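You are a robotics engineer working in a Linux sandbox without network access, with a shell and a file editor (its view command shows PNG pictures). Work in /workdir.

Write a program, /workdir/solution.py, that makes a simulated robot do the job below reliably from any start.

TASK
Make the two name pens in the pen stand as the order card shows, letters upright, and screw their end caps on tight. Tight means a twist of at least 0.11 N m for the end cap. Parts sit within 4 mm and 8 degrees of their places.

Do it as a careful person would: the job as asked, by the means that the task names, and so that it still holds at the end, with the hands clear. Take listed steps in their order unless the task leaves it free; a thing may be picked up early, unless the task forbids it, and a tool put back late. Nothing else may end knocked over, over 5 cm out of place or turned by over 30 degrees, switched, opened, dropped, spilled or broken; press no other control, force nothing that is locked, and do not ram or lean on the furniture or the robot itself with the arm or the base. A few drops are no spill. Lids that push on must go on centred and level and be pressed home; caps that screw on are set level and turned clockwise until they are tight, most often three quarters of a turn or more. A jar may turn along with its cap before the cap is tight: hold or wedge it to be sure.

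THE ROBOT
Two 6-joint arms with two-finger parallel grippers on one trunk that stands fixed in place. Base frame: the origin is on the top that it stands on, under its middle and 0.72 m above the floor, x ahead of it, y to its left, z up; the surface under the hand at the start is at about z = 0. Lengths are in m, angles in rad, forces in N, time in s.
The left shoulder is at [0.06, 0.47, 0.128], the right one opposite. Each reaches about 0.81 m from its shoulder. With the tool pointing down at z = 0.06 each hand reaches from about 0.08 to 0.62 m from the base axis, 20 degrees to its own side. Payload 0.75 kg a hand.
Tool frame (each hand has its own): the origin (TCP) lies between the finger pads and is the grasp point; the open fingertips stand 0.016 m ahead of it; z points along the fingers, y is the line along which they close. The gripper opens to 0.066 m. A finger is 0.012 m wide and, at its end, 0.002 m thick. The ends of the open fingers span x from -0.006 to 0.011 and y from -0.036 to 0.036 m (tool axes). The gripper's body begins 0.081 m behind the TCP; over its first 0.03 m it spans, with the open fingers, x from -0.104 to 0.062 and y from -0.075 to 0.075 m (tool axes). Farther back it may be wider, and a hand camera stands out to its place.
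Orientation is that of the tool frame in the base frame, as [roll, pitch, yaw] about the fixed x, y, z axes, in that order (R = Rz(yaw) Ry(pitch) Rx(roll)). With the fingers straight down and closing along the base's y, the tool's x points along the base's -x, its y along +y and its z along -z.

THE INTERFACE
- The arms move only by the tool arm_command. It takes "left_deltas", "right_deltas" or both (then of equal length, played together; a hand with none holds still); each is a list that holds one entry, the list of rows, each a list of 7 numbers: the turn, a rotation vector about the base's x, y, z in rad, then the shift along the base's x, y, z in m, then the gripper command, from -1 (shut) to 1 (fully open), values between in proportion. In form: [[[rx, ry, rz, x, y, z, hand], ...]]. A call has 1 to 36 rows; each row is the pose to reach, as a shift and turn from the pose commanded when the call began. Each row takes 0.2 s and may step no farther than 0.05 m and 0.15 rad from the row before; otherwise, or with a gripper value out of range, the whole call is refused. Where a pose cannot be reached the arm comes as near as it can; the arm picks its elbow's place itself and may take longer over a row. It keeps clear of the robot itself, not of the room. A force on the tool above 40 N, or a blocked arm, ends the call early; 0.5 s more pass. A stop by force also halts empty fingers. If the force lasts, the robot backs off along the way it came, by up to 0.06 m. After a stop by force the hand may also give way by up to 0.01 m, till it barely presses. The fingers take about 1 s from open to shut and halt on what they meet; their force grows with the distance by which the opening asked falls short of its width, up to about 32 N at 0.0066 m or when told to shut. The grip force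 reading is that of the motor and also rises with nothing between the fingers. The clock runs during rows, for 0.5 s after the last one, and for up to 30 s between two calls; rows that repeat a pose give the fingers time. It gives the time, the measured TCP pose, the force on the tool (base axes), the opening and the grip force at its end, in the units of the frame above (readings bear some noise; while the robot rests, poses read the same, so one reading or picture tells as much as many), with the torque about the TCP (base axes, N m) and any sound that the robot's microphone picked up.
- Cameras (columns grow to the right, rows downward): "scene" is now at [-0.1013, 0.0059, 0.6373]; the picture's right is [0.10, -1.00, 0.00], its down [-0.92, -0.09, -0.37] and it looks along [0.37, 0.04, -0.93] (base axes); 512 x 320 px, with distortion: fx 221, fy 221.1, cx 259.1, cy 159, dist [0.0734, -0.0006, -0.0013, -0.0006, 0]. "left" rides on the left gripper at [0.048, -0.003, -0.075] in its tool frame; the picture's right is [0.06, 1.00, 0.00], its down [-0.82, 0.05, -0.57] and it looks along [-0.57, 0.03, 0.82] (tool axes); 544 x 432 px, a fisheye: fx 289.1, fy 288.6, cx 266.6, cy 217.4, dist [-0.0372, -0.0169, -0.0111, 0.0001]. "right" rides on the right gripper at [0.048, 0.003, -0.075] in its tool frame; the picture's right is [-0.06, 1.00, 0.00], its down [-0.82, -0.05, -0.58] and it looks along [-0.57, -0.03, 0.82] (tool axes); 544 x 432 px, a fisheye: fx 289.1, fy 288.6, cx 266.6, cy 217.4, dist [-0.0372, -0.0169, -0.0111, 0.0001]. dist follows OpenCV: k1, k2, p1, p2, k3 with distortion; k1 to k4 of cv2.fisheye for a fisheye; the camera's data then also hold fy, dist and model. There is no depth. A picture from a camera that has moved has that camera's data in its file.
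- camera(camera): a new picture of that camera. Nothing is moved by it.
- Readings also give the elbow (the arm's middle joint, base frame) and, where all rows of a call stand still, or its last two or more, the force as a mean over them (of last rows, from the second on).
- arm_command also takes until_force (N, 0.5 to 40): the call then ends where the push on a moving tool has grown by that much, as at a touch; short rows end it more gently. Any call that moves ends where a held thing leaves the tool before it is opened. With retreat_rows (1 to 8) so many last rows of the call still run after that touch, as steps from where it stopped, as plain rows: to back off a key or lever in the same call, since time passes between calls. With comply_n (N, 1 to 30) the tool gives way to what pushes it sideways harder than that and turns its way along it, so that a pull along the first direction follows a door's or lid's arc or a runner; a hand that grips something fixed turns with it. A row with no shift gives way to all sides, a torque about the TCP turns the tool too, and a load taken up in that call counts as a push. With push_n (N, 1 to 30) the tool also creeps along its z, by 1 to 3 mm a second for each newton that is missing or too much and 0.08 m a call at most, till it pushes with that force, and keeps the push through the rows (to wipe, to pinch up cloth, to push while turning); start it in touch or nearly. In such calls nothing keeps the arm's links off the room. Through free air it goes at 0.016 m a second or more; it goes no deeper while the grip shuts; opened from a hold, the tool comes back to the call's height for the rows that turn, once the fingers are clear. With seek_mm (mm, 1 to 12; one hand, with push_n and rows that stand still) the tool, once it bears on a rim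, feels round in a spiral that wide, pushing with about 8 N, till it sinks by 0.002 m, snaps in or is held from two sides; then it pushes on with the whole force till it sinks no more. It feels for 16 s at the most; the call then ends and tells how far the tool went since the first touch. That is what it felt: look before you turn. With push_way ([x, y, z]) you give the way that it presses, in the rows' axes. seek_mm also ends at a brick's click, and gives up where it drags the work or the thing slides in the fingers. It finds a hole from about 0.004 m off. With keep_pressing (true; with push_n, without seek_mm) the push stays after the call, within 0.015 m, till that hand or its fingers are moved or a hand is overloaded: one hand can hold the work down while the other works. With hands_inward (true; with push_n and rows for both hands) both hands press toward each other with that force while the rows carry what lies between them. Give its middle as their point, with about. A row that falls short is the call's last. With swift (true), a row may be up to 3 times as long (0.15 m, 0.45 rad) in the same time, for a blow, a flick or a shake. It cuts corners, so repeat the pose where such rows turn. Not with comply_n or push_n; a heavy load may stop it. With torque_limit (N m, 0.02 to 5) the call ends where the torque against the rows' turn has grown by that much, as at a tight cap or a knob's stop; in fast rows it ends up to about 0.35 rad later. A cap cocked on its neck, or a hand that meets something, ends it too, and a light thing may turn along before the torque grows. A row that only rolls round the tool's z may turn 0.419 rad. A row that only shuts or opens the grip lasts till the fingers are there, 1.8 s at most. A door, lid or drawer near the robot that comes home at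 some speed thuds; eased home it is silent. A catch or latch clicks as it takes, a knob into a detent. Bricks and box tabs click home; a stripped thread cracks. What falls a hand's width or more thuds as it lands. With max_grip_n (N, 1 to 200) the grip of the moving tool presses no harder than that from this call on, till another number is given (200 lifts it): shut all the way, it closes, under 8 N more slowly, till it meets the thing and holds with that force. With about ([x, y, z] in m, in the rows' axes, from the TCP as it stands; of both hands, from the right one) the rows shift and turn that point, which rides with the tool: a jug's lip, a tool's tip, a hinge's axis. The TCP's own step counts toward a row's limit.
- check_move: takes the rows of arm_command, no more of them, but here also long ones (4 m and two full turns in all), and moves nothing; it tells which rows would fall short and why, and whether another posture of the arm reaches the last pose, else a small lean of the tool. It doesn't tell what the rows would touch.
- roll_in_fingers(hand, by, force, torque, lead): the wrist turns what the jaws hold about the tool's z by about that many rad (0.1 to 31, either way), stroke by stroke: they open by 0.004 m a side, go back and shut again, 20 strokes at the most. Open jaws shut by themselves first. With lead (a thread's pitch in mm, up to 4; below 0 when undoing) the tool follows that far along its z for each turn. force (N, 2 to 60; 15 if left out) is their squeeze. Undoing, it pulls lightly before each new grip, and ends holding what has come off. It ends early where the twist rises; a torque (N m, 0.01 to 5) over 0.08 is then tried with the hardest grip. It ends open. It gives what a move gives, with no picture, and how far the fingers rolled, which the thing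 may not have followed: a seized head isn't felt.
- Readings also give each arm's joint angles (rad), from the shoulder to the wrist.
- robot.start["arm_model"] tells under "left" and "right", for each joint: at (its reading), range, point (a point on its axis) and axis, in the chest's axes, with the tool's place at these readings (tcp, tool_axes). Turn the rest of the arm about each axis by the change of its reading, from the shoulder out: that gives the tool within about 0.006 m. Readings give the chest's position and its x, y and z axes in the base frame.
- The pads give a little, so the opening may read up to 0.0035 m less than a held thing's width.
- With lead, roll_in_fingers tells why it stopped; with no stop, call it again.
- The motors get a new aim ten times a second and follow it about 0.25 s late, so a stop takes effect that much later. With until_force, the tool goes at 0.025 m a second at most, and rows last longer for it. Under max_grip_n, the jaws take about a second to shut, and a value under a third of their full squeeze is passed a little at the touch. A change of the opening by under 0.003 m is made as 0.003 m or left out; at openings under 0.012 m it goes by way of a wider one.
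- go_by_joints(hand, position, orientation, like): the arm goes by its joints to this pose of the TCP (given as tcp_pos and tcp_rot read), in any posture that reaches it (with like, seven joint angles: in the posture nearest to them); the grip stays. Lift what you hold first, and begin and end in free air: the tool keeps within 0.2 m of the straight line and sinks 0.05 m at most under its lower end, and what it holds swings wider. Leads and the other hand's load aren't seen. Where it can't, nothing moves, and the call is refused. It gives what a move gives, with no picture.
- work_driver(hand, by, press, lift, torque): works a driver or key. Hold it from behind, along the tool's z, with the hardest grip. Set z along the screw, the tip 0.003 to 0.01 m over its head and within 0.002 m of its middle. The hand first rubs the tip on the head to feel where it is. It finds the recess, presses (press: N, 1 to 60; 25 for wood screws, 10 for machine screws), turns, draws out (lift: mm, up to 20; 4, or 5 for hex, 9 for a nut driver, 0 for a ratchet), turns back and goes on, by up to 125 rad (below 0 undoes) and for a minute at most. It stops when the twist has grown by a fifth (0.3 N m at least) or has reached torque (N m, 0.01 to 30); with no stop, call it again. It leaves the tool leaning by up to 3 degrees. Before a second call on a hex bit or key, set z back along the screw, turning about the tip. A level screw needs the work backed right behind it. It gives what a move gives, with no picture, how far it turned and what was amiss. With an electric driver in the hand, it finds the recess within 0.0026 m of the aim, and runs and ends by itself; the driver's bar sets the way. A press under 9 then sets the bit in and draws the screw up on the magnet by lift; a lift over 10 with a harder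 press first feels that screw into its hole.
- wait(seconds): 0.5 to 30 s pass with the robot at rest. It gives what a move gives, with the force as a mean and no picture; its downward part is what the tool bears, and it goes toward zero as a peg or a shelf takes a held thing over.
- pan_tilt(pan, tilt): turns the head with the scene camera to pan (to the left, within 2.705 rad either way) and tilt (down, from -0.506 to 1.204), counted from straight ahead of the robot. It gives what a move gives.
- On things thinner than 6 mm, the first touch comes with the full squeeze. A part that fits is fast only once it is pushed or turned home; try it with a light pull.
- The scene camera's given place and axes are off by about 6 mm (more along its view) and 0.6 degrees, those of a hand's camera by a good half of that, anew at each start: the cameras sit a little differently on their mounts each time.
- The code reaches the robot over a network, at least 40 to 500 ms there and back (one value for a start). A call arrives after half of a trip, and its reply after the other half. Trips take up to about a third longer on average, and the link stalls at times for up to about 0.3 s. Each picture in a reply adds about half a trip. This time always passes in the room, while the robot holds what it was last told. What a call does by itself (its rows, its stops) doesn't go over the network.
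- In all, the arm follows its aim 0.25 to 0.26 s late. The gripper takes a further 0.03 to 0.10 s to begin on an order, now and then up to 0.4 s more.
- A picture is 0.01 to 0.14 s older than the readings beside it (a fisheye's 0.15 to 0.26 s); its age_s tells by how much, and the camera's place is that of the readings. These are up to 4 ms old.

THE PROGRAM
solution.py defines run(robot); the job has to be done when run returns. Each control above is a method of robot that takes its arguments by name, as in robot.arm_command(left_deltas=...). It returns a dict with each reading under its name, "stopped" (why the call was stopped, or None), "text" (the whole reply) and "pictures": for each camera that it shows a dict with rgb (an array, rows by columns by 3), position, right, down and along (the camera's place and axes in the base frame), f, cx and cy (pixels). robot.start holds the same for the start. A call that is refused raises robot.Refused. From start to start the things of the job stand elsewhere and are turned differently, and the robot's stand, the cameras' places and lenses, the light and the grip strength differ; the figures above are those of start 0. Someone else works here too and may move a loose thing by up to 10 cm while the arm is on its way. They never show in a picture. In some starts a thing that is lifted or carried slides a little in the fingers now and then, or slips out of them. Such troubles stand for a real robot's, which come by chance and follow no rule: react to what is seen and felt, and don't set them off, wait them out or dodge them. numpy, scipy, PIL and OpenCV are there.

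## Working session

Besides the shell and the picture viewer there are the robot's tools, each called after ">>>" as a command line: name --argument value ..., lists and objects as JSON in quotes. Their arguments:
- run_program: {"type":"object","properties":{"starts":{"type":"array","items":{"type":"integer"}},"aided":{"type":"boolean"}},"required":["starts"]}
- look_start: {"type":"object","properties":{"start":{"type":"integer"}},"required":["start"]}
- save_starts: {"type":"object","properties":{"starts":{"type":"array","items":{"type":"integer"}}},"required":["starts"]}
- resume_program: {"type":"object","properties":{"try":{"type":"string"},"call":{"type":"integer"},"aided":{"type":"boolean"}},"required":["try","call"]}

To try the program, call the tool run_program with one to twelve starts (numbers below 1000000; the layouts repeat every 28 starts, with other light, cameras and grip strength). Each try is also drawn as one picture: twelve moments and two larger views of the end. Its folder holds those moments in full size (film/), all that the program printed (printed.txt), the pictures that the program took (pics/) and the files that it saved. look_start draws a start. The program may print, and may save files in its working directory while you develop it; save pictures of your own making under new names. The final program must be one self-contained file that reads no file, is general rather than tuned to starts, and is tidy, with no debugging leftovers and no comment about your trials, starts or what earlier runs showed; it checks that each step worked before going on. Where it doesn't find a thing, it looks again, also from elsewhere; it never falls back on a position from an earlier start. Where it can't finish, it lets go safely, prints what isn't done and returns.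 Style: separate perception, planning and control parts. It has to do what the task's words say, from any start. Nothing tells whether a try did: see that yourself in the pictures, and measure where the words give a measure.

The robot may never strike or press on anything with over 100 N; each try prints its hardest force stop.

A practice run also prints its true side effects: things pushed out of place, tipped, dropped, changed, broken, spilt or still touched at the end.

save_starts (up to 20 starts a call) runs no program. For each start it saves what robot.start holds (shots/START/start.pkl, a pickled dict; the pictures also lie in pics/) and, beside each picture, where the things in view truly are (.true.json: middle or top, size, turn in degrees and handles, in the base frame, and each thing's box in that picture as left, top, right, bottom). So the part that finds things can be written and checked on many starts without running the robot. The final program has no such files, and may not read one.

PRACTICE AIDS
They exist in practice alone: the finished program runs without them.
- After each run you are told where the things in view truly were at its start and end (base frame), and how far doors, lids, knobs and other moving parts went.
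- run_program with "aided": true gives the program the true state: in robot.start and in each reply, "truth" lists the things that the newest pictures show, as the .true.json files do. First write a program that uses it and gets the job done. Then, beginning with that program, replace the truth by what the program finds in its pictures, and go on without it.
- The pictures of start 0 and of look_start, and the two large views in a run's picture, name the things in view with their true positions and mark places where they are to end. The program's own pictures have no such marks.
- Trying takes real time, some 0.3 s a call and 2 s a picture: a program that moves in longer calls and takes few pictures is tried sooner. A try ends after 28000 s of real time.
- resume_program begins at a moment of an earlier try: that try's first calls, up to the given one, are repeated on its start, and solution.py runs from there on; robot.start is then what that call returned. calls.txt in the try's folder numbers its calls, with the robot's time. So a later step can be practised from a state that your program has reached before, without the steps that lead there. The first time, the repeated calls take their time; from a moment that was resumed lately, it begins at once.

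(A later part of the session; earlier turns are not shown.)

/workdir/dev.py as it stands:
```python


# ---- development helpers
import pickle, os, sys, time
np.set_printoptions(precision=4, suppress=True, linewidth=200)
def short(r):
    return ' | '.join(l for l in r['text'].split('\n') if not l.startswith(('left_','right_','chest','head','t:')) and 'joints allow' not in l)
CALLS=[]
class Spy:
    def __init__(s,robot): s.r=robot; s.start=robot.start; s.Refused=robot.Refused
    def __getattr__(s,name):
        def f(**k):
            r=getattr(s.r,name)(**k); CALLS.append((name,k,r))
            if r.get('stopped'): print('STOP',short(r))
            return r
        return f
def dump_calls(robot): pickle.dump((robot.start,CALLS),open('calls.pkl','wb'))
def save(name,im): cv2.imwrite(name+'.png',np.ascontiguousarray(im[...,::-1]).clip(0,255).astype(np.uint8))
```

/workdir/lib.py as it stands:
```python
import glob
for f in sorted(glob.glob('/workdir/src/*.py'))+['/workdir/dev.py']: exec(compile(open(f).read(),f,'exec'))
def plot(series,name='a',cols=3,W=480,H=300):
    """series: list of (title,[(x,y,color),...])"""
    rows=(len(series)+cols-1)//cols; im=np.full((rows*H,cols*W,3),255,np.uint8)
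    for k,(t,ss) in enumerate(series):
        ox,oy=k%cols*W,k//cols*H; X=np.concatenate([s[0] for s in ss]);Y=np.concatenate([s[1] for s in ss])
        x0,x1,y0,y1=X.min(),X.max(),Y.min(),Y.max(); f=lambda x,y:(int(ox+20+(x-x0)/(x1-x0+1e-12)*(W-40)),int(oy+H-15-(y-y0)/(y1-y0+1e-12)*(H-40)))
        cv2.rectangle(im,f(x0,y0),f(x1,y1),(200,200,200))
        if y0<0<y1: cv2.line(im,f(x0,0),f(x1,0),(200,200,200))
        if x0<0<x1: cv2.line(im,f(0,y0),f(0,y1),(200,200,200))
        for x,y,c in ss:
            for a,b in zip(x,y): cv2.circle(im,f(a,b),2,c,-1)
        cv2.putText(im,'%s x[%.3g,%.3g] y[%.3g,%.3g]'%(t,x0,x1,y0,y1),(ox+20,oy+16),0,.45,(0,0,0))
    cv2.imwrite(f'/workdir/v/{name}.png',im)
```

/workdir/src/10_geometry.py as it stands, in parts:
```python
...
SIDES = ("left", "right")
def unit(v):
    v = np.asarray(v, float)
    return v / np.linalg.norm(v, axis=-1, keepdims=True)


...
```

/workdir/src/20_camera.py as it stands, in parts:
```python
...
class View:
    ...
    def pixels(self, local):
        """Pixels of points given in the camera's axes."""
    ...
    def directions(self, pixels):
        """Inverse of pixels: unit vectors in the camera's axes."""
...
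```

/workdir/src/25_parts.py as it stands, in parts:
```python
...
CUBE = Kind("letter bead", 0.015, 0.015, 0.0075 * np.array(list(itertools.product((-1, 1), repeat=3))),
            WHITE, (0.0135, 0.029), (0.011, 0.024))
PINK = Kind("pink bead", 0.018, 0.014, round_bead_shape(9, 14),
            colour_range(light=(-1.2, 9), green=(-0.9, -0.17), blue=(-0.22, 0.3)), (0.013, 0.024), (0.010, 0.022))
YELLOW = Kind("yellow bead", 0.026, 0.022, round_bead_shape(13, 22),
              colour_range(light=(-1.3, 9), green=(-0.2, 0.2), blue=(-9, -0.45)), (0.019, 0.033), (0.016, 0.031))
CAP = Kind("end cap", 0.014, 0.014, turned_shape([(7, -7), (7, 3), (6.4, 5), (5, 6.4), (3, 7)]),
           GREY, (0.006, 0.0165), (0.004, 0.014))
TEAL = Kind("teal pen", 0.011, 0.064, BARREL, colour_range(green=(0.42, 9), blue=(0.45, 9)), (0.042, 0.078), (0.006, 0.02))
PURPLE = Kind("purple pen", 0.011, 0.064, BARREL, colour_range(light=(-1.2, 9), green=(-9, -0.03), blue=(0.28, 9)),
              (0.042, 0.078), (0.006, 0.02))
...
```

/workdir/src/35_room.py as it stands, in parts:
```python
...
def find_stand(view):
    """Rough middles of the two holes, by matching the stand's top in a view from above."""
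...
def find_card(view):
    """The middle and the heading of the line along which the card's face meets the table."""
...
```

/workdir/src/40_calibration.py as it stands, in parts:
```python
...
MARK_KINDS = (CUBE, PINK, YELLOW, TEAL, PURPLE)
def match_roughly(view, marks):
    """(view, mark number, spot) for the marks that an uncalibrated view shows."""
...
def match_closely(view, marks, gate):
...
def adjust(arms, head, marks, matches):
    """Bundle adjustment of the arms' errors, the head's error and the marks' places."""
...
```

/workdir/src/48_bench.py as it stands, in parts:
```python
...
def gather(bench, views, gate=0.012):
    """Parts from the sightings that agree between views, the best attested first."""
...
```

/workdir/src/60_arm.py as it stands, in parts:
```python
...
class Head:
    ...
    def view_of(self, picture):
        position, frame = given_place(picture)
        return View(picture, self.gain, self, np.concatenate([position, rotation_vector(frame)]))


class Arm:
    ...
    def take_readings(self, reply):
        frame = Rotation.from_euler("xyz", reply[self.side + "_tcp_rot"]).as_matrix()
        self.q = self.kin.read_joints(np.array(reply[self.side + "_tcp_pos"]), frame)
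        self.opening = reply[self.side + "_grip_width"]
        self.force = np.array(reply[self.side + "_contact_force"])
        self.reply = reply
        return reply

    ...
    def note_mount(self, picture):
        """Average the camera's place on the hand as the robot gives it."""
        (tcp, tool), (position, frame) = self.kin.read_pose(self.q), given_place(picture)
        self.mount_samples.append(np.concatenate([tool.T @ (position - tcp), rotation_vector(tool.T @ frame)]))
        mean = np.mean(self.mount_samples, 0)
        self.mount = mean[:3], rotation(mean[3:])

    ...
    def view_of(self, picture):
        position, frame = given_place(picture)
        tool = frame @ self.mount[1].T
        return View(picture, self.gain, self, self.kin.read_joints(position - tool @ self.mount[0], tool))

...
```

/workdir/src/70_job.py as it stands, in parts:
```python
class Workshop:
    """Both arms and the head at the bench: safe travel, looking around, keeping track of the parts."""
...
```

>>> run_program --starts '[0,3,7]' --aided true

```text
start 0: the program crashed; ended at 106 s after 57 calls; force stops 0; side effects: none; picture: runs/036_start0/film.png
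truly, at the start (base frame, m): teal pen middle [0.368, -0.226, 0.006], turned 173.0 degrees; letter bead middle [0.049, 0.136, 0.008], turned 105.0 degrees; letter bead middle [0.133, 0.189, 0.008], turned -135.0 degrees; letter bead middle [0.295, 0.088, 0.008], turned -47.0 degrees; letter bead middle [0.175, -0.178, 0.008], turned -177.0 degrees; letter bead middle [0.401, 0.13, 0.008], turned -148.0 degrees; letter bead middle [0.347, 0.007, 0.008], turned 174.0 degrees; pink round bead middle [0.201, -0.214, 0.007], turned 149.0 degrees; purple pen middle [0.273, -0.285, 0.006], turned -179.0 degrees; yellow round bead middle [0.308, -0.123, 0.011], turned -80.0 degrees; letter bead middle [0.323, 0.271, 0.008], turned -86.0 degrees; letter bead middle [0.051, 0.262, 0.008], turned -26.0 degrees; letter bead middle [0.301, 0.178, 0.008], turned -137.0 degrees; letter bead middle [0.182, 0.117, 0.008], turned 99.0 degrees; yellow round bead middle [-0.058, -0.122, 0.011], turned 151.0 degrees; end cap middle [0.039, -0.21, 0.007], turned -137.0 degrees
truly, at the end (base frame, m): teal pen middle [0.368, -0.226, 0.006], turned 173.0 degrees; letter bead middle [0.049, 0.136, 0.008], turned 105.0 degrees; letter bead middle [0.133, 0.189, 0.008], turned -135.0 degrees; letter bead middle [0.295, 0.088, 0.008], turned -47.0 degrees; letter bead middle [0.175, -0.178, 0.008], turned -177.0 degrees; letter bead middle [0.401, 0.13, 0.008], turned -148.0 degrees; letter bead middle [0.347, 0.007, 0.008], turned 174.0 degrees; pink round bead middle [0.201, -0.214, 0.007], turned 149.0 degrees; purple pen middle [0.273, -0.285, 0.006], turned -179.0 degrees; yellow round bead middle [0.308, -0.123, 0.011], turned -80.0 degrees; letter bead middle [0.323, 0.271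, 0.008], turned -86.0 degrees; letter bead middle [0.051, 0.262, 0.008], turned -26.0 degrees; letter bead middle [0.301, 0.178, 0.008], turned -137.0 degrees; yellow round bead middle [-0.058, -0.122, 0.011], turned 151.0 degrees; end cap middle [0.039, -0.21, 0.007], turned -137.0 degrees; end cap middle [0.117, -0.243, 0.007], turned -170.0 degrees
55 74.66637754440308
Traceback (most recent call last):
  File "solution.py", line 1065, in run
    w.travel(L,q[np.linalg.norm(L.camera_pose(q)[0]-tg,axis=1).argmin()]); L.look()
    ~~~~~~~~^^^^^^^^^^^^^^^^^^^^^^^^^^^^^^^^^^^^^^^^^^^^^^^^^^^^^^^^^^^^^
  File "solution.py", line 1010, in travel
    raise Trouble(f"no free way for the {arm.side} arm")
<run_path>.Trouble: no free way for the left arm

start 3: the program ran to its end; ended at 118 s after 60 calls; force stops 0; side effects: none; picture: runs/036_start3/film.png
truly, at the start (base frame, m): teal pen middle [0.16, -0.124, 0.006], turned 158.0 degrees; letter bead middle [0.197, 0.517, 0.008], turned 28.0 degrees; letter bead middle [0.366, 0.292, 0.008], turned 151.0 degrees; letter bead middle [0.416, 0.495, 0.008], turned 88.0 degrees; letter bead middle [0.329, 0.127, 0.008], turned -16.0 degrees; letter bead middle [0.106, 0.342, 0.008], turned 19.0 degrees; letter bead middle [0.131, 0.044, 0.008], turned 68.0 degrees; pink round bead middle [0.031, -0.211, 0.007], turned 7.0 degrees; purple pen middle [0.282, -0.136, 0.006], turned 173.0 degrees; yellow round bead middle [0.196, -0.281, 0.011], turned -52.0 degrees; letter bead middle [0.324, 0.288, 0.008], turned 96.0 degrees; letter bead middle [0.105, 0.09, 0.008], turned 17.0 degrees; letter bead middle [0.071, 0.285, 0.008], turned -16.0 degrees; letter bead middle [0.289, 0.11, 0.008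], turned -54.0 degrees; yellow round bead middle [0.055, -0.071, 0.011], turned -103.0 degrees; end cap middle [0.152, -0.286, 0.007], turned -67.0 degrees
truly, at the end (base frame, m): teal pen middle [0.16, -0.124, 0.006], turned 158.0 degrees; letter bead middle [0.197, 0.517, 0.008], turned 28.0 degrees; letter bead middle [0.366, 0.292, 0.008], turned 151.0 degrees; letter bead middle [0.416, 0.495, 0.008], turned 88.0 degrees; letter bead middle [0.329, 0.127, 0.008], turned -16.0 degrees; letter bead middle [0.106, 0.342, 0.008], turned 19.0 degrees; letter bead middle [0.131, 0.044, 0.008], turned 68.0 degrees; pink round bead middle [0.031, -0.211, 0.007], turned 7.0 degrees; purple pen middle [0.282, -0.136, 0.006], turned 173.0 degrees; yellow round bead middle [0.196, -0.281, 0.011], turned -52.0 degrees; letter bead middle [0.324, 0.288, 0.008], turned 96.0 degrees; letter bead middle [0.105, 0.09, 0.008], turned 17.0 degrees; letter bead middle [0.071, 0.285, 0.008], turned -16.0 degrees; letter bead middle [0.289, 0.11, 0.008], turned -54.0 degrees; yellow round bead middle [0.055, -0.071, 0.011], turned -103.0 degrees; end cap middle [0.152, -0.286, 0.007], turned -67.0 degrees
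56 77.11784172058105

start 7: the program ran to its end; ended at 136 s after 61 calls; force stops 0; side effects: none; picture: runs/036_start7/film.png
truly, at the start (base frame, m): teal pen middle [0.306, -0.164, 0.006], turned -179.0 degrees; letter bead middle [0.375, 0.207, 0.008], turned -78.0 degrees; letter bead middle [0.198, 0.241, 0.008], turned -144.0 degrees; letter bead middle [0.203, 0.353, 0.008], turned -101.0 degrees; letter bead middle [0.163, 0.395, 0.008], turned -119.0 degrees; letter bead middle [0.39, 0.254, 0.008], turned 63.0 degrees; letter bead middle [0.177, 0.025, 0.008], turned -164.0 degrees; pink round bead middle [0.382, 0.027, 0.007], turned 150.0 degrees; purple pen middle [0.388, -0.241, 0.006], turned -159.0 degrees; yellow round bead middle [0.042, -0.157, 0.011], turned -137.0 degrees; letter bead middle [0.269, 0.393, 0.008], turned 18.0 degrees; letter bead middle [0.391, 0.422, 0.008], turned -35.0 degrees; letter bead middle [0.32, 0.215, 0.008], turned -156.0 degrees; letter bead middle [0.186, 0.089, 0.008], turned 139.0 degrees; yellow round bead middle [0.064, -0.06, 0.011], turned -161.0 degrees; end cap middle [0.25, -0.071, 0.007], turned -155.0 degrees
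truly, at the end (base frame, m): teal pen middle [0.306, -0.164, 0.006], turned -179.0 degrees; letter bead middle [0.375, 0.207, 0.008], turned -78.0 degrees; letter bead middle [0.163, 0.395, 0.008], turned -119.0 degrees; letter bead middle [0.39, 0.254, 0.008], turned 63.0 degrees; letter bead middle [0.177, 0.025, 0.008], turned -164.0 degrees; pink round bead middle [0.382, 0.027, 0.007], turned 150.0 degrees; purple pen middle [0.388, -0.241, 0.006], turned -159.0 degrees; yellow round bead middle [0.042, -0.157, 0.011], turned -137.0 degrees; letter bead middle [0.391, 0.422, 0.008], turned -35.0 degrees; letter bead middle [0.32, 0.215, 0.008], turned -156.0 degrees; letter bead middle [0.186, 0.089, 0.008], turned 139.0 degrees; yellow round bead middle [0.064, -0.06, 0.011], turned -161.0 degrees; end cap middle [0.25, -0.071, 0.007], turned -155.0 degrees; end cap middle [0.241, -0.26, 0.007], turned 50.0 degrees; sticky notes middle [0.67, -0.51, 0.005], turned -73.0 degrees
57 86.79530000686646
```

View /workdir/runs/036_start3/film.png

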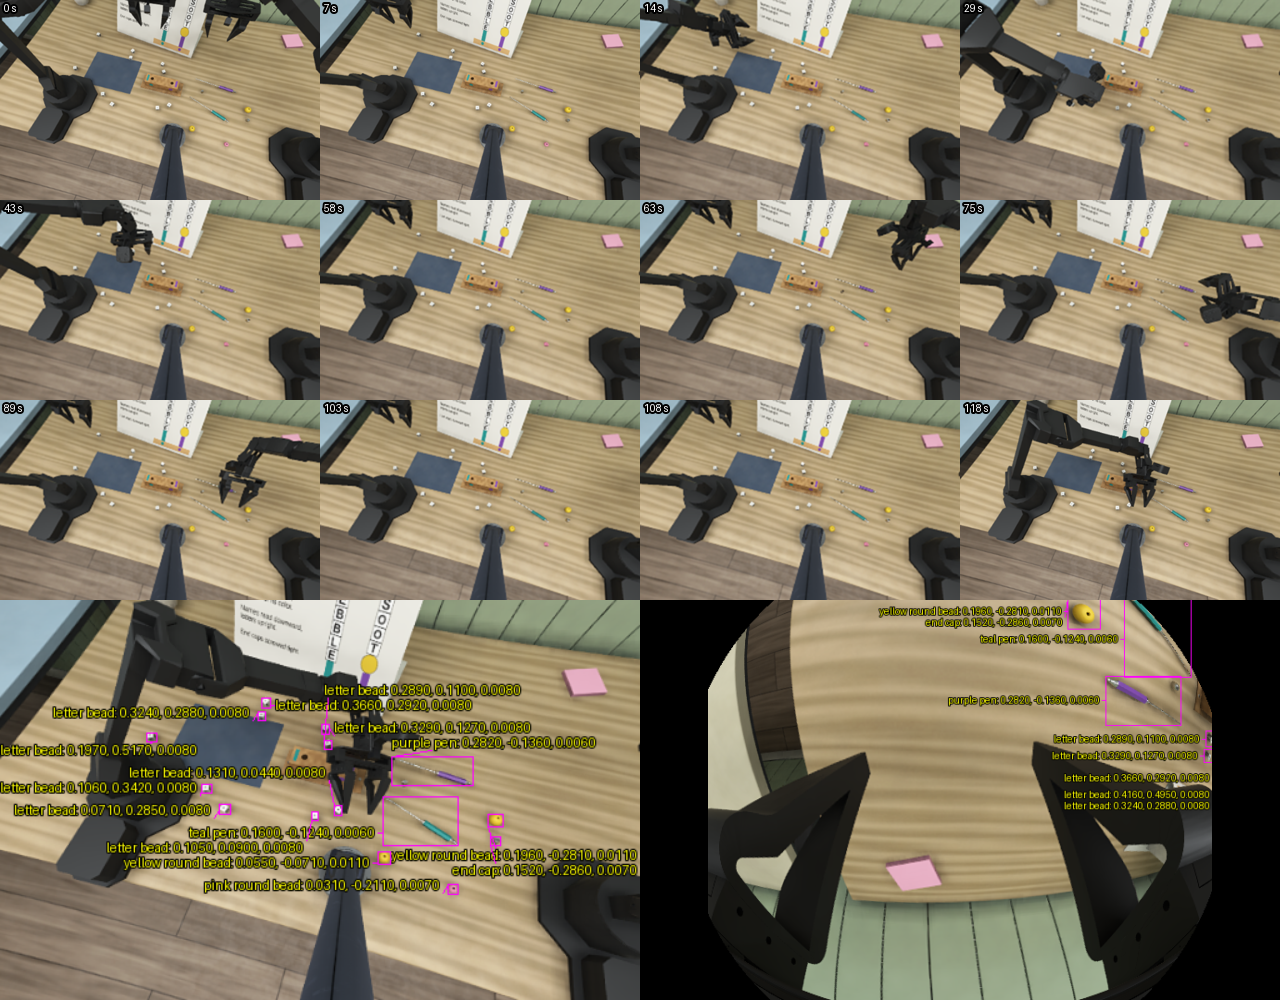

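```bash
cd /workdir; ls runs/036_start3 runs/036_start3/pics | head -80; cat mont.py; cat geo0.py | head -60
```

```text
runs/036_start3:
calls.pkl
calls.txt
film
film.png
pics
printed.txt
solution.py

runs/036_start3/pics:
000_left.json
000_left.png
000_right.json
000_right.png
000_scene.json
000_scene.png
006_scene.json
006_scene.png
008_left.json
008_left.png
011_left.json
011_left.png
013_left.json
013_left.png
016_left.json
016_left.png
018_left.json
018_left.png
021_left.json
021_left.png
023_left.json
023_left.png
026_left.json
026_left.png
028_left.json
028_left.png
031_left.json
031_left.png
034_left.json
034_left.png
036_left.json
036_left.png
040_right.json
040_right.png
043_right.json
043_right.png
045_right.json
045_right.png
048_right.json
048_right.png
050_right.json
050_right.png
053_right.json
053_right.png
055_right.json
055_right.png
058_right.json
058_right.png
062_right.json
062_right.png
065_right.json
065_right.png
067_right.json
067_right.png
070_right.json
070_right.png
075_left.json
075_left.png
077_left.json
077_left.png
import sys,cv2,numpy as np,glob,os
# usage: mont.py out cols scale files...
def mont(out,files,cols=3,scale=1.,crop=None,flip=True):
    ims=[]
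    for f in files:
        im=cv2.imread(f)
        hand=im.shape[:2]==(432,544)
        if hand and flip: im=im[::-1,::-1]
        if crop is not None and hand: im=im[crop[1]:crop[3],crop[0]:crop[2]]
        im=cv2.resize(np.ascontiguousarray(im),None,fx=scale,fy=scale,interpolation=cv2.INTER_CUBIC if scale>=1 else cv2.INTER_AREA)
        cv2.putText(im,os.path.basename(f)[:-4],(3,14),0,.5,(0,255,255),1); ims.append(im)
    H=max(i.shape[0] for i in ims);W=max(i.shape[1] for i in ims)
    rows=(len(ims)+cols-1)//cols
    o=np.zeros((rows*H,cols*W,3),np.uint8)
    for k,im in enumerate(ims): o[k//cols*H:k//cols*H+im.shape[0],k%cols*W:k%cols*W+im.shape[1]]=im
    cv2.imwrite(out,o)
if __name__=='__main__':
    a=sys.argv[1:]; crop=None
    if a[0].startswith('c='): crop=[int(x) for x in a[0][2:].split(',')]; a=a[1:]
    mont('v/'+a[0]+'.png',a[3:],int(a[1]),float(a[2]),crop)
from base0 import *
import json
from scipy.optimize import least_squares
def camR(c): return Rot.from_matrix(np.array([c['right'],c['down'],c['along']]).T).as_matrix()
def proj(c,X,p=None,R=None):
    if p is None: p=np.array(c['position']);R=camR(c)
    v=(np.atleast_2d(X)-p)@R; k=c['dist']
    if c['model']=='fisheye':
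        r=np.hypot(v[:,0],v[:,1]); th=np.arctan2(r,v[:,2]); t2=np.minimum(th,1.15)**2
        d=th*(1+t2*(k[0]+t2*(k[1]+t2*(k[2]+t2*k[3]))))/np.maximum(r,1e-12); x=v[:,0]*d;y=v[:,1]*d
    else:
        a=v[:,0]/v[:,2];b=v[:,1]/v[:,2];r2=a*a+b*b;s=1+r2*(k[0]+r2*(k[1]+r2*k[4]))
        x=a*s+2*k[2]*a*b+k[3]*(r2+2*a*a);y=b*s+k[2]*(r2+2*b*b)+2*k[3]*a*b
    return np.c_[c['cx']+c['f']*x,c['cy']+c['fy']*y]
def truth(s):
    seen={}
    for c in ['scene','left','right']:
        for t in json.load(open(f'shots/{s%28}/pics/000_{c}.true.json'))['things']: seen[(t['name'],tuple(t['centre']))]=t
    return list(seen.values())
def pics(run):
    log=pickle.load(open(run+'/log.pkl','rb')); out=[]; last=None
    for tag,cmd,r in log:
        if cmd is None:
            (h,c),=r['pictures'].items(); out.append((h,c,last,lc))
        else: last=r; lc=cmd
    return out
def topview(c,p,R,z=0,x=(-.05,.55),y=(-.45,.45),res=.001):
    xs=np.arange(x[1],x[0],-res);ys=np.arange(y[1],y[0],-res);X,Y=np.meshgrid(xs,ys,indexing='ij')
    uv=proj(c,np.c_[X.ravel(),Y.ravel(),np.full(X.size,z)],p,R).reshape(*X.shape,2).astype(np.float32)
    return cv2.remap(c['rgb'],uv[...,0],uv[...,1],cv2.INTER_LINEAR)
```

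```bash
cd /workdir; python3 mont.py a 4 0.7 $(ls runs/036_start3/pics/*_left.png | tail -14 | head -12); python3 mont.py b 2 1 $(ls runs/036_start3/pics/*_left.png | tail -2) $(ls runs/036_start7/pics/*_left.png | tail -2)
```

```text
(no output)
```

View /workdir/v/a.png

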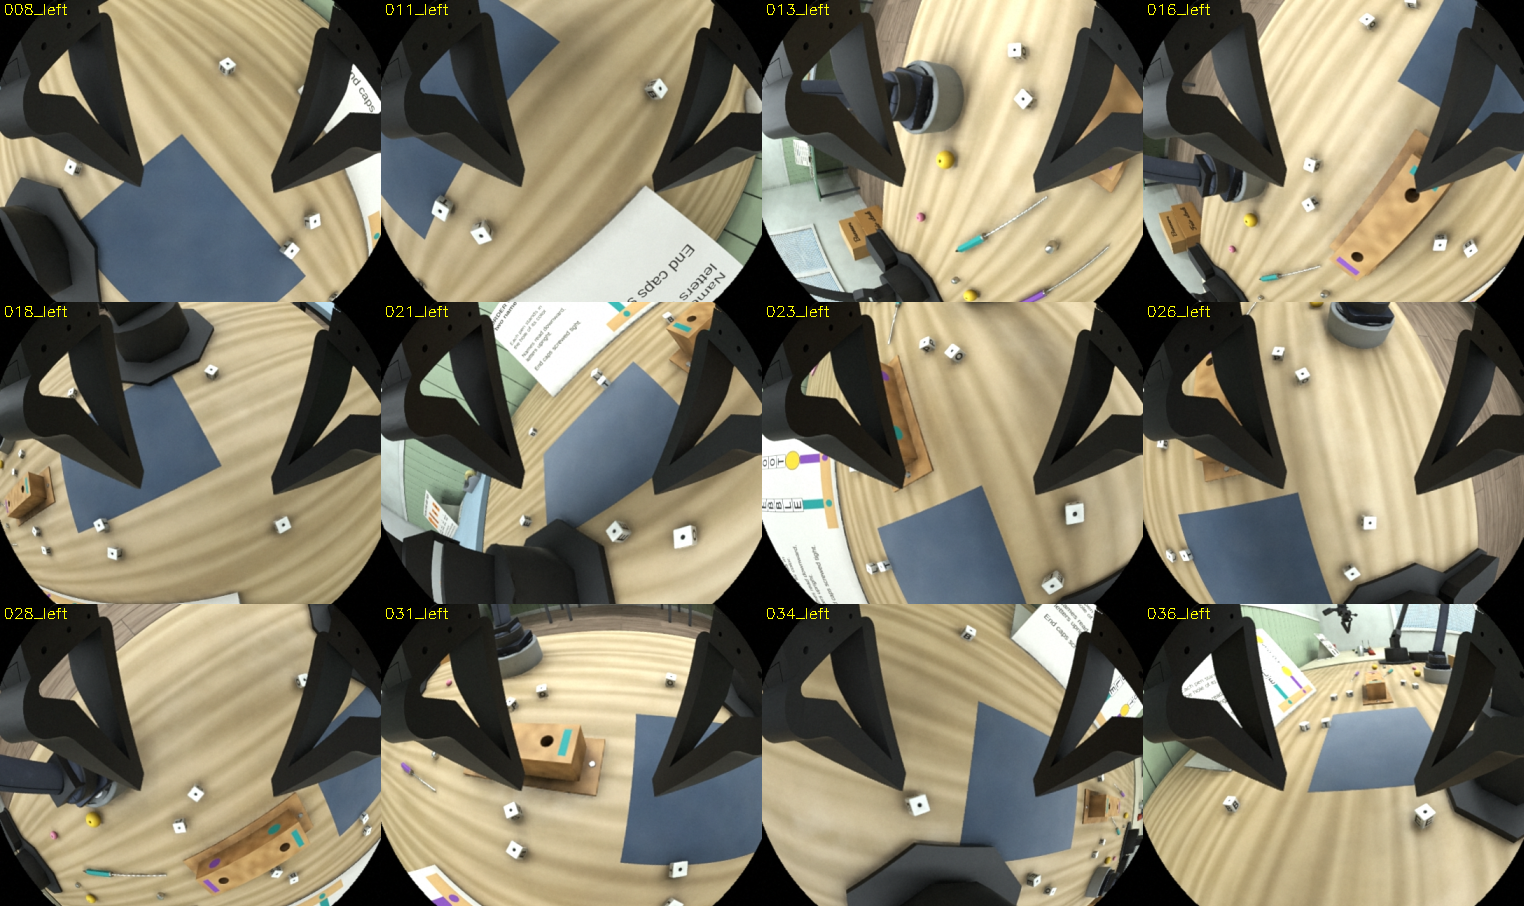

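View /workdir/v/b.png

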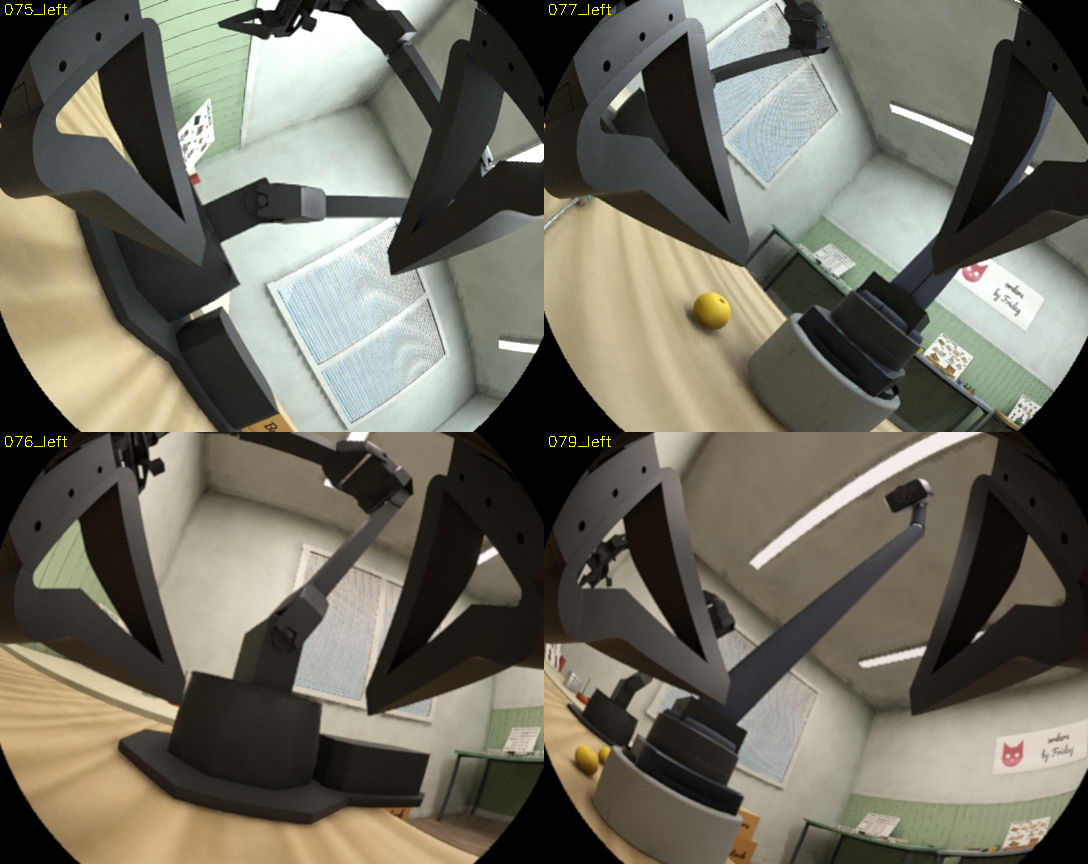

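```bash
cd /workdir; cat > off.py <<'E'
from lib import *
import json
def truth(s):
    seen={}
    for c in ['scene','left','right']:
        for t in json.load(open(f'/workdir/shots/{s%28}/pics/000_{c}.true.json'))['things']: seen[(t['name'],tuple(t['centre']))]=t
    return list(seen.values())
NAMES={'letter bead':CUBE,'pink round bead':PINK,'yellow round bead':YELLOW,'end cap':CAP,'teal pen':TEAL,'purple pen':PURPLE}
class Dummy:
    def __init__(s,start): s.start=start
def load(run):
    start,calls=pickle.load(open(f'/workdir/runs/{run}/calls.pkl','rb'))
    w=Workshop(Dummy(start)); views=[]; scenes=[w.first_view]
    for name,k,r in calls:
        if name=='camera':
            c=k['camera']
            if c=='scene': scenes.append(w.head.view_of(r['pictures'][c]))
            else:
                a=w.arms[SIDES.index(c)]; a.note_mount(r['pictures'][c]); views.append((a,r['pictures'][c]))
        else:
            for a in w.arms: a.take_readings(r)
    return w,scenes,[a.view_of(p) for a,p in views],calls
def sheet(ims,cols,name='a'):
    H=max(i.shape[0] for i in ims);W=max(i.shape[1] for i in ims); rows=(len(ims)+cols-1)//cols
    o=np.zeros((rows*H,cols*W,3),np.float32)
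    for k,im in enumerate(ims): o[k//cols*H:k//cols*H+im.shape[0],k%cols*W:k%cols*W+im.shape[1]]=im if im.ndim==3 else im[...,None]
    save('/workdir/v/'+name,o)
E
cat > t_cal.py <<'E'
from off import *
for run in sys.argv[1:]:
    s=int(run.split('start')[1]); w,scenes,views,calls=load(run); b=w.bench; t=time.time()
    print(run,'mount spread',np.std(w.arms[0].mount_samples,0)*1e3)
    b.card,b.holes=find_card(scenes[1]),find_stand(scenes[1])
    marks=[p for p in gather(b,scenes) if p.kind in MARK_KINDS]
    print(len(marks),'marks',[ (m.kind.name[:2],round(m.weight,2)) for m in marks])
    views=views[:24]
    ms=[match_roughly(v,marks) for v in views]; print([len(m) for m in ms],time.time()-t)
    matches=sum(ms,[])+[m for v in scenes for m in match_closely(v,marks,.01)]
    adjust(w.arms,w.head,marks,matches); print(time.time()-t)
    for gate in (.012,.006):
        marks=[p for p in gather(b,views+scenes) if p.kind in MARK_KINDS and p.weight>.5]
        matches=[m for v in views+scenes for m in match_closely(v,marks,gate)]
        adjust(w.arms,w.head,marks,matches)
        res=np.array([np.linalg.norm(unit((marks[n].position-v.position)@v.frame)-sp.direction)*289 for v,n,sp in matches])
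        print(len(marks),len(matches),'px res',np.percentile(res,[50,80,95]),time.time()-t)
    for a in w.arms: print((a.kin.errors*1e3).round(1))
    print(w.head.errors*1e3)
    T=truth(s)
    for p in gather(b,views+scenes):
        d=[np.array(t['centre'])-p.position for t in T if NAMES.get(t['name']) is p.kind]
        e=min(d,key=np.linalg.norm) if d else np.ones(3)
        print(p.kind.name,p.position[:2].round(3),round(p.weight,1),(e[:2]*1e3).round(1))
    pickle.dump(([a.kin.errors for a in w.arms],w.head.errors),open(f'runs/{run}/cal.pkl','wb'))
E
python3 t_cal.py 036_start3
```

```text
036_start3 mount spread [0.9065 0.8289 0.6752 2.7783 1.6727 1.6073]
15 marks [('ye', np.float64(0.25)), ('le', np.float64(0.24)), ('le', np.float64(0.24)), ('pi', np.float64(0.23)), ('te', np.float64(0.22)), ('le', np.float64(0.22)), ('le', np.float64(0.2)), ('le', np.float64(0.2)), ('ye', np.float64(0.19)), ('pu', np.float64(0.19)), ('le', np.float64(0.18)), ('le', np.float64(0.17)), ('le', np.float64(0.16)), ('le', np.float64(0.15)), ('le', np.float64(0.13))]
[0, 0, 5, 7, 8, 4, 4, 7, 11, 6, 9, 5, 0, 0, 0, 5, 5, 6, 8, 6, 6, 6, 0, 5] 3.6030943393707275
4.477707386016846
22 151 px res [0.7501 1.7123 3.2383] 5.387803792953491
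15 145 px res [0.8047 1.5873 3.0467] 5.944301605224609
[ -1.6   6.    0.2   6.1  14.5  -1.4   1.6   5.9  -7.6  -3.5   8.4 -92.9  -0.4  -9.7   0.9   0.5   3.6  -5.1]
[  0.5   1.8  -3.7   0.8   0.2  -1.2 -14.   -0.4 -18.5  70.4  27.5  -8.2  -3.1  16.1  -7.9   2.7  -3.   -0.2]
[ 0.6987 -0.3804 -2.8091  4.3321  2.5493 -2.6393]
letter bead [0.132 0.046] 6.3 [-1.1 -2.3]
letter bead [0.106 0.092] 5.6 [-0.6 -2.3]
purple pen [ 0.277 -0.185] 5.4 [ 4.8 48.9]
teal pen [ 0.143 -0.168] 4.9 [17.3 44. ]
yellow bead [ 0.057 -0.069] 4.8 [-2.1 -2. ]
letter bead [0.071 0.287] 4.5 [-0.4 -2.3]
end cap [ 0.237 -0.086] 4.3 [ -84.5 -200.4]
letter bead [0.325 0.29 ] 4.0 [-1.  -1.7]
letter bead [0.292 0.111] 3.9 [-2.8 -1.2]
yellow bead [ 0.198 -0.281] 3.8 [-2.1  0.3]
letter bead [0.369 0.293] 3.8 [-2.5 -0.7]
end cap [ 0.271 -0.223] 3.8 [-119.   -63.1]
letter bead [0.333 0.127] 3.6 [-4.1 -0.3]
letter bead [0.419 0.499] 3.3 [-3.1 -4.2]
pink bead [ 0.032 -0.21 ] 3.2 [-1.3 -1.4]
end cap [ 0.154 -0.284] 3.2 [-1.9 -2.5]
letter bead [0.198 0.521] 3.1 [-1.2 -4. ]
letter bead [0.106 0.345] 2.8 [-0.5 -3.1]
end cap [0.109 0.088] 1.4 [  43.4 -373.9]
end cap [ 0.279 -0.151] 1.2 [-126.7 -134.7]
end cap [0.29  0.097] 1.0 [-138.3 -383. ]
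end cap [0.133 0.046] 0.7 [  19.1 -331.9]
end cap [0.228 0.188] 0.7 [ -75.8 -474.3]
end cap [0.06  0.012] 0.6 [  92.5 -298.1]
end cap [ 0.059 -0.002] 0.6 [  92.9 -284. ]
end cap [0.044 0.009] 0.6 [ 108.  -294.7]
end cap [ 0.051 -0.021] 0.6 [ 101.4 -264.9]
end cap [ 0.172 -0.113] 0.5 [ -19.8 -173. ]
end cap [0.112 0.122] 0.5 [  39.8 -407.9]
end cap [0.08  0.261] 0.5 [  71.7 -546.6]
end cap [0.332 0.106] 0.4 [-179.7 -391.7]
end cap [0.077 0.3  ] 0.4 [  74.9 -586.3]
end cap [0.198 0.478] 0.4 [ -46.4 -763.7]
end cap [0.33  0.128] 0.3 [-178.5 -414.4]
end cap [0.366 0.255] 0.3 [-214.2 -541.2]
end cap [0.327 0.151] 0.2 [-175.4 -437.3]
end cap [0.288 0.142] 0.2 [-135.6 -428.2]
end cap [0.134 0.063] 0.2 [  18.1 -349.4]
letter bead [0.31  0.265] 0.2 [13.5 22.8]
end cap [ 0.204 -0.599] 0.2 [-51.6 312.9]
end cap [0.138 0.084] 0.2 [  13.7 -370. ]
end cap [0.414 0.443] 0.2 [-262.4 -729.3]
yellow bead [ 0.062 -0.043] 0.2 [ -6.8 -28. ]
end cap [0.206 0.497] 0.2 [ -54.5 -782.7]
end cap [-0.139  0.061] 0.1 [ 291.2 -346.6]
end cap [0.413 0.495] 0.1 [-261.1 -781.1]
pink bead [ 0.04  -0.175] 0.1 [ -9.  -35.9]
yellow bead [ 0.198 -0.244] 0.1 [ -2.1 -36.8]
yellow bead [ 0.201 -0.218] 0.1 [ -4.7 -63.1]
```

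```bash
cd /workdir; cat > t_fin.py <<'E'
from off import *
ims=[]
for run in ['036_start0','036_start3','036_start7']:
    w,scenes,views,calls=load(run)
    for a in w.arms:
        vs=[v for v in views if v.arm is a]; m=np.percentile([v.rgb for v in vs],75,axis=0)
        for sy in (-1,1):
            P=np.array([[x,sy*.033,.016] for x in (-.003,.009)]); px=a.lens.pixels((P-a.mount[0])@a.mount[1]); c=px.mean(0).astype(int)
            im=cv2.resize(m[c[1]-35:c[1]+35,c[0]-35:c[0]+35],None,fx=3,fy=3,interpolation=cv2.INTER_CUBIC)
            for p in px: cv2.circle(im,tuple(((p-c+35+.5)*3).astype(int)),2,(255,0,0),-1)
            ims.append(im)
sheet(ims,4)
E
python3 t_fin.py
```

```text
(no output)
```

View /workdir/v/a.png

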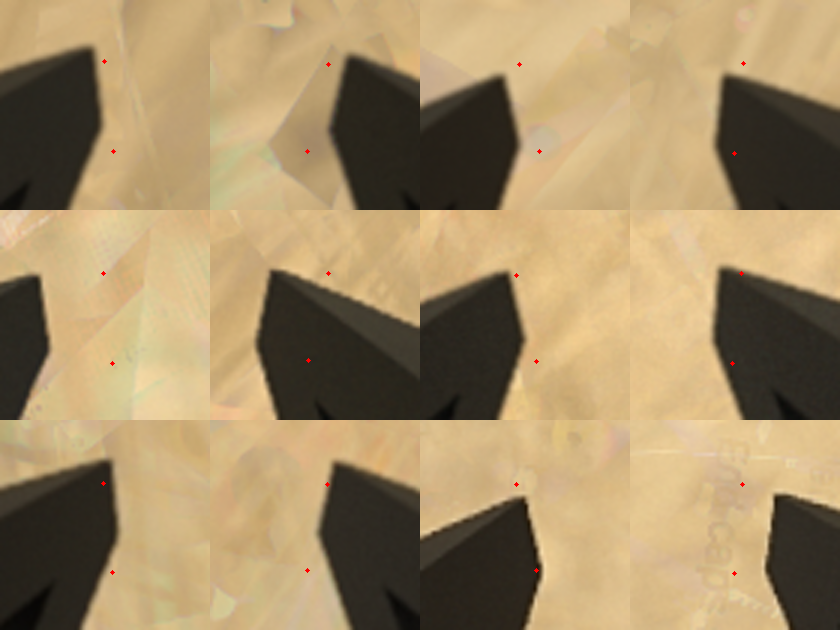

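```bash
cd /workdir; cat > t_fin.py <<'E'
from off import *
def tips(rgb,lens,mount):
    out=[]
    for sy in (-1,1):
        c=lens.pixels((np.array([.009,sy*.033,.016])-mount[0])@mount[1]).astype(int)
        im=cv2.resize(rgb[c[1]-32:c[1]+32,c[0]-32:c[0]+32].mean(2),None,fx=4,fy=4,interpolation=cv2.INTER_CUBIC)
        lo,hi=np.percentile(im,[5,70]); r,k=np.nonzero(im<(lo+hi)/2)
        i=np.argmax(-r-.6*sy*k); out.append(c-32+(np.array([k[i],r[i]])+.5)/4-.5)
    return np.array(out)
P=[]
for s in range(28):
    st=pickle.load(open(f'shots/{s}/start.pkl','rb')); w=Workshop(Dummy(st))
    for a in w.arms:
        px=tips(a.lens.rgb,a.lens,a.mount); d=a.lens.directions(px)@a.mount[1].T
        p=a.mount[0]+d*((.016-a.mount[0][2])/d[:,2:]); P.append([*p.mean(0)[:2],p[1,1]-p[0,1],p[1,0]-p[0,0],a.opening,*a.mount[0]])
P=np.array(P)*1e3; print(np.median(P,0),P.mean(0),P.std(0)); print(P[:14].round(1))
E
python3 t_fin.py
```

```text
[ 11.2906   0.1899  64.1433   0.0631  66.      47.9557  -0.0425 -74.0078] [ 11.4489  -0.3903  62.1239   1.941   65.975   48.0097   0.0223 -74.06  ] [4.0186 3.6143 7.5298 6.6555 0.0575 0.6757 2.9441 0.6258]
[[  8.1  -7.3  57.   -6.3  66.1  48.1  -3.6 -73.4]
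 [  6.7  -2.5  66.3  -0.2  66.1  46.9   2.7 -74.8]
 [ 14.3  -7.6  53.6  11.1  65.9  48.1  -2.2 -73.3]
 [ 15.8  -2.8  62.8  10.3  65.9  48.9   2.6 -74.7]
 [ 20.2  -2.1  42.4  -0.7  65.9  47.6  -3.6 -73.6]
 [ 17.    0.4  61.4   0.7  65.9  46.9   3.2 -74.7]
 [ 11.2   2.4  49.1  12.   66.   47.1  -2.4 -73.3]
 [ 10.5  -1.4  64.3   0.3  66.   48.8   3.8 -74.6]
 [ 13.3   4.3  61.4 -14.5  65.9  47.4  -2.1 -73.4]
 [ 11.4   6.5  56.6   8.   65.9  49.5   3.  -74.1]
 [ 20.   -5.5  63.8   1.2  66.   48.4  -3.5 -73.6]
 [  8.8   1.5  67.7   0.5  66.   47.5   2.4 -74.9]
 [ 15.5  -0.1  44.7  -8.4  65.9  47.9  -3.9 -73.3]
 [ 15.4   4.   77.3  12.1  65.9  46.8   2.6 -74.9]]
```

```bash
cd /workdir; cat >> t_fin.py <<'E'
G=P[(abs(P[:,3])<1.5)&(abs(P[:,2]-65)<7)]; print(len(G),G.mean(0),G.std(0)); print(G[:,:4].round(1).T)
E
python3 t_fin.py | tail -9; grep -n "pad\|finger" exp/*.py | head -20
```

```text
 [ 20.   -5.5  63.8   1.2  66.   48.4  -3.5 -73.6]
 [  8.8   1.5  67.7   0.5  66.   47.5   2.4 -74.9]
 [ 15.5  -0.1  44.7  -8.4  65.9  47.9  -3.9 -73.3]
 [ 15.4   4.   77.3  12.1  65.9  46.8   2.6 -74.9]]
25 [  9.8056  -0.1912  65.975   -0.1029  65.988   47.9865   0.3881 -74.1262] [3.7263 2.3317 2.277  0.5212 0.0515 0.6931 2.8169 0.6588]
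[[ 6.7 17.  10.5 20.   8.8 12.8  5.6  9.6  6.1  5.5  7.8 13.5  6.7  8.5  9.7 11.5  8.3  6.9 10.1 14.7  5.8 14.1 11.   5.8  8.1]
 [-2.5  0.4 -1.4 -5.5  1.5  1.1  1.5  0.8  2.1  1.   3.3 -0.5 -1.8  1.8  0.7  0.3  2.9  0.7  0.8 -0.2 -2.5 -2.7 -3.4 -5.3  2.2]
 [66.3 61.4 64.3 63.8 67.7 64.7 65.6 66.5 64.6 63.8 65.2 68.9 64.8 64.8 66.7 62.1 68.1 70.9 65.8 65.7 64.4 70.5 67.9 68.5 66.2]
 [-0.2  0.7  0.3  1.2  0.5  0.1 -1.  -0.3 -0.8  0.4 -0.4 -0.2 -0.5 -0.3 -0.3 -1.2  0.4 -0.1 -0.3 -0.3 -0.2  0.1  0.2 -0.3  0.1]]
exp/c3.py:15:    r=L.take_readings(robot.roll_in_fingers(hand='left',by=3.,lead=.5,torque=.15)); print(short(r),((L.point(mid)-T)*1e3).round(1),info(L),L.q)
exp/c3.py:19:        r=L.take_readings(robot.roll_in_fingers(hand='left',by=12.,lead=.5,torque=.15)); print(short(r),((L.point(mid)-T)*1e3).round(1),info(L),L.q,r['left_torque']); snap()
```

```bash
cd /workdir; cat exp/common.py; cat exp/b2.py; ls runs; for r in runs/0[12]*; do echo $r $(ls $r/pics/*.png | wc -l) $(grep -c "" $r/printed.txt); done 2>/dev/null | head -30
```

```text
HT=np.array([.2694,.0454,.0428]);HP=np.array([.2691,-.0448,.0429]); rng=np.random.default_rng(0)
ST=(HT+HP)/2
def space_for(a,o,extra=[]):
    c,r=arm_balls(o.kin,o.q,hand_balls(o.opening))
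    balls=[np.c_[c,r],balls_along([0,0,0],[-.1,0,.64],.05),*extra]
    return Space(np.vstack(balls),[(ST*[1,1,.5],np.eye(3),np.array([.022,.075,.0215])),(ST*[1,1,0],np.eye(3),np.array([.035,.095,.008])),(np.array([.56,0,.15]),np.eye(3),np.array([.05,.3,.25]))])
def travel(a,o,q,load=np.zeros((0,4)),extra=[],pace=.8):
    hand=np.vstack([hand_balls(a.opening),load]); r=find_route(a.kin,hand,space_for(a,o,extra),a.q,q,rng)
    a.follow(r[1:],pace=pace); return r
def line(a,p,F=None,pace=.25,**o):
    p0,F0=a.kin.pose(a.command); F=F0 if F is None else F
    s=np.linspace(0,1,6)[1:,None]
    return a.follow(a.kin.joints(p0+s*(p-p0),rotation(s*rotation_vector(F@F0.T))@F0),pace=pace,**o)
def watch(a,o,target,az,el=(.15,.6),dist=(.11,.22),extra=[],block=None):
    q=sight_postures(a,target,rng,az,el,dist,count=20000); hand=hand_balls(a.opening)
    cam=a.camera_pose(q)[0]; c,r=arm_balls(a.kin,q,hand)
    ok=sight_gaps(cam,target,c[:,:26],r[:26])>.025
    q,cam=q[ok],cam[ok]; cl=space_for(a,o,extra).clearance(a.kin,q,hand)
    sc=np.where(cl>.025,np.linalg.norm(cam-target,axis=1)+.03*abs(wrap(heading(cam-target)-np.mean(az))),9); i=sc.argmin()
    print('watch',len(q),(cl>.025).sum(),q[i].round(2),'d %.3f az %.2f'%(np.linalg.norm(cam[i]-target),heading(cam[i]-target)),cam[i]); return q[i]
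def side(v,X,w=.02,z=(-.02,.02),res=.0002):
    d=X-v.position; e=unit([d[1],-d[0],0]); us=np.arange(-w,w+res/2,res); zs=np.arange(z[1],z[0],-res)
    return v.sample(X+us[None,:,None]*e+zs[:,None,None]*UP),us,zs,e
def info(a): return '%s F %s w %.4f t %.1f'%(a.pose()[0],a.force,a.opening,a.reply['t'])
X,Y=np.eye(3)[:2]
def sig(x): return 1/(1+np.exp(-np.clip(x,-20,20)))
def lg(c): return np.log(c.clip(0)+8)
teal=lambda c:sig((lg(c)[...,1]-lg(c)[...,0]-.35)/.08)
dark=lambda c:sig((95-c[...,0])/10)*sig((lg(c)[...,0]-lg(c)[...,1])/.08)
BARREL=turned_shape([(5.9,0),(5.9,26)]); HOLE=turned_shape([(6.9,0)])
def draw(v,X0,fits,w=.016,z=(-.016,.016),res=.0001):
    im,us,zs,e=side(v,X0,w,z,res); im=im.clip(0,255).astype(np.uint8); n=np.cross(e,UP)
    for sh,f in fits:
        P,_=outline(v,f.position+sh@f.frame.T,40); d=P-v.position; P=v.position+d*((X0-v.position)@n/(d@n))[:,None]-X0
        for p in P: cv2.circle(im,(int(round((p@e+w)/res)),int(round((z[1]-p[2])/res))),1,(255,0,0),-1)
    return im
def sideways(v,p): d=p-v.position; return unit([d[1],-d[0],0])
def nudge(a,pt,d,W=(0,0,0,1,1,1.)):
    J=a.kin.jacobian(a.q,pt)[:2]; W=np.array(W); dq=W*(J.T@np.linalg.solve((J*W)@J.T,d[:2])); return dq
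def fine(a,pt,goal,tol=.0003,tries=10):
    es=[]
    for i in range(tries):
        e=goal-a.point(pt); es.append((e*1e3).round(1).tolist())
        if np.linalg.norm(e[:2])<tol: break
        a.play([a.command+nudge(a,pt,e)*.9])
    print('fine',es)
def shoulder(a,pt,dz,n=4,**o):
    dq=np.zeros(6); dq[1]=dz/a.kin.jacobian(a.q,pt)[2,1]; return a.play([a.command+dq*(i+1)/n for i in range(n)],**o)
def sagof(a):
    el,wr,tcp,F=a.kin._chain(a.q); r=lambda p:p@level(a.q[0]); l2=(r(wr)-r(el))*1.3+(r(tcp)-r(wr))*.35; l1=r(el)*2.2+l2
    return np.array([0,.003+.015*l1,.022*l2,-.008*np.sin(a.q[3])*np.sin(a.q[4])*np.sin(a.q[1]+a.q[2]),0,0])
def draw_step(a,pt,d,dz=0):
    """relax all joints; wrist takes d; shoulder takes dz"""
    s=sagof(a); c=a.q-s; J=a.kin.jacobian(a.q,pt); rows=[]
    dq=np.zeros(6); dq[3:5]=np.linalg.solve(J[:2,3:5],d[:2])
    lev=np.linalg.norm(J[:2],axis=0); go=abs(dq)*lev>.00025; dq*=go; dq[5]=-dq[3]*np.cos(a.q[4])*0
    dz=dz-J[2]@dq; k=dz/J[2,1]; kick=np.sign(dq)*.004
    if abs(dz)>.001: dq[1]=k; kick[1]=np.sign(k)*s[1]*.8
    return a.play([c+dq+kick]*2+[c+dq])
CUBE=.0075*np.array(list(itertools.product((-1,1),repeat=3)))
ROD=turned_shape([(.6,0),(1.2,-.6),(1.5,-1.5),(1.5,-25)])
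white=lambda c:sig((lg(c)[...,2]-lg(c)[...,0]+.33)/.05)*sig((c[...,1]-70)/10)
def not_hidden(a,m=.0012):
    p,F=a.pose(); hw=a.opening/2
    def f(v,P,N):
        l=((P+N*.0007)[:,None]+np.linspace(.001,.06,40)[:,None]*unit(v.position-P)[:,None]-p)@F; back=.016-l[...,2]; y=abs(l[...,1])-hw
        return ~((back>-m)&(abs(l[...,0]-.003)<.0055+.37*back+m)&(y>.087*back-.0003)&(y<.002+.5*back+m)).any(1)
    return f
def find_rod(vs,T,r=.005):
    return fit_outline(vs,ROD,T,np.eye(3),shifts(X*r,Y*r,UP*r*.6)+turns(X*.04,Y*.04),None,lambda v,p,n:n[:,2]>-.3)
def lower(a,p,F,pt=np.zeros(3)):
    line(a,p+[0,0,.015],F); e=p+[0,0,.015]-a.pose()[0]; line(a,p+e,F,pace=.15); print('lower',((a.pose()[0]-p)*1e3).round(1),a.force)
def run(robot):
    L,R=setup(robot,2,'/workdir/runs/022_start2/cmd.pkl'); T,mid,BF=pickle.load(open('/workdir/runs/022_start2/b.pkl','rb'))
    F=tool_frame(-np.pi/2,.6); ims=[]; T=np.array([.267,.049,.192]); mid=mid+F.T@[.0003,-.001,-.002]
    for i,(dx,dy) in enumerate([(0,0),(1,0),(-1,0),(0,1),(0,-1),(1.5,0),(-1.5,0),(0,1.5),(0,-1.5),(2,0),(0,2),(-2,0),(0,-2),(3,0),(0,3)]):
        line(L,T+[0,0,.05]-F@mid,F,pace=.3)
        vs=[L.look(),R.look()]; rod=find_rod(vs,T,.006); T=rod.position; goal=T+[dx*.001,dy*.001,.0075+.003]
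        line(L,goal+[0,0,.008]-F@mid,F)
        for k in range(8):
            e=goal-L.point(mid)
            if np.linalg.norm(e[:2])<.0004 and abs(e[2])<.0015: break
            draw_step(L,mid,e,e[2])
        p0=L.point(mid); im0=side(R.look(),T,.012,(-.008,.018),.00015)[0]
        draw_step(L,mid,np.zeros(2),-.009); p1=L.point(mid)
        print(i,k,'tip',((T-HT)*1e3).round(1),'before',((p0-T)*1e3).round(1),'after',((p1-T)*1e3).round(1),L.force)
        ims.append(np.vstack([im0]+[side(a.look(),T,.012,(-.008,.018),.00015)[0] for a in (R,L)]))
    save('m',np.hstack(ims)); finish(L,R)
002_start1
004_start0
005_start0
006_start2
007_start2
008_start2
009_start2
010_start2
011_start2
012_start2
013_start2
014_start2
015_start2
016_start2
017_start2
018_start2
019_start2
020_start2
021_start2
022_start2
023_start2
024_start2
025_start2
026_start2
027_start2
028_start2
029_start2
030_start2
031_start2
032_start2
033_start2
034_start2
035_start2
036_start0
036_start3
036_start7
runs/010_start2 0 2
runs/011_start2 9 13
runs/012_start2 0 22
runs/013_start2 0 9
runs/014_start2 3 0
runs/015_start2 6 17
runs/016_start2 23 17
runs/017_start2 0 0
runs/018_start2 24 15
runs/019_start2 3 16
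runs/020_start2 0 8
runs/021_start2 16 14
runs/022_start2 5 11
runs/023_start2 76 15
runs/024_start2 11 9
runs/025_start2 5 8
runs/026_start2 13 21
runs/027_start2 10 41
runs/028_start2 4 6
runs/029_start2 8 22
```

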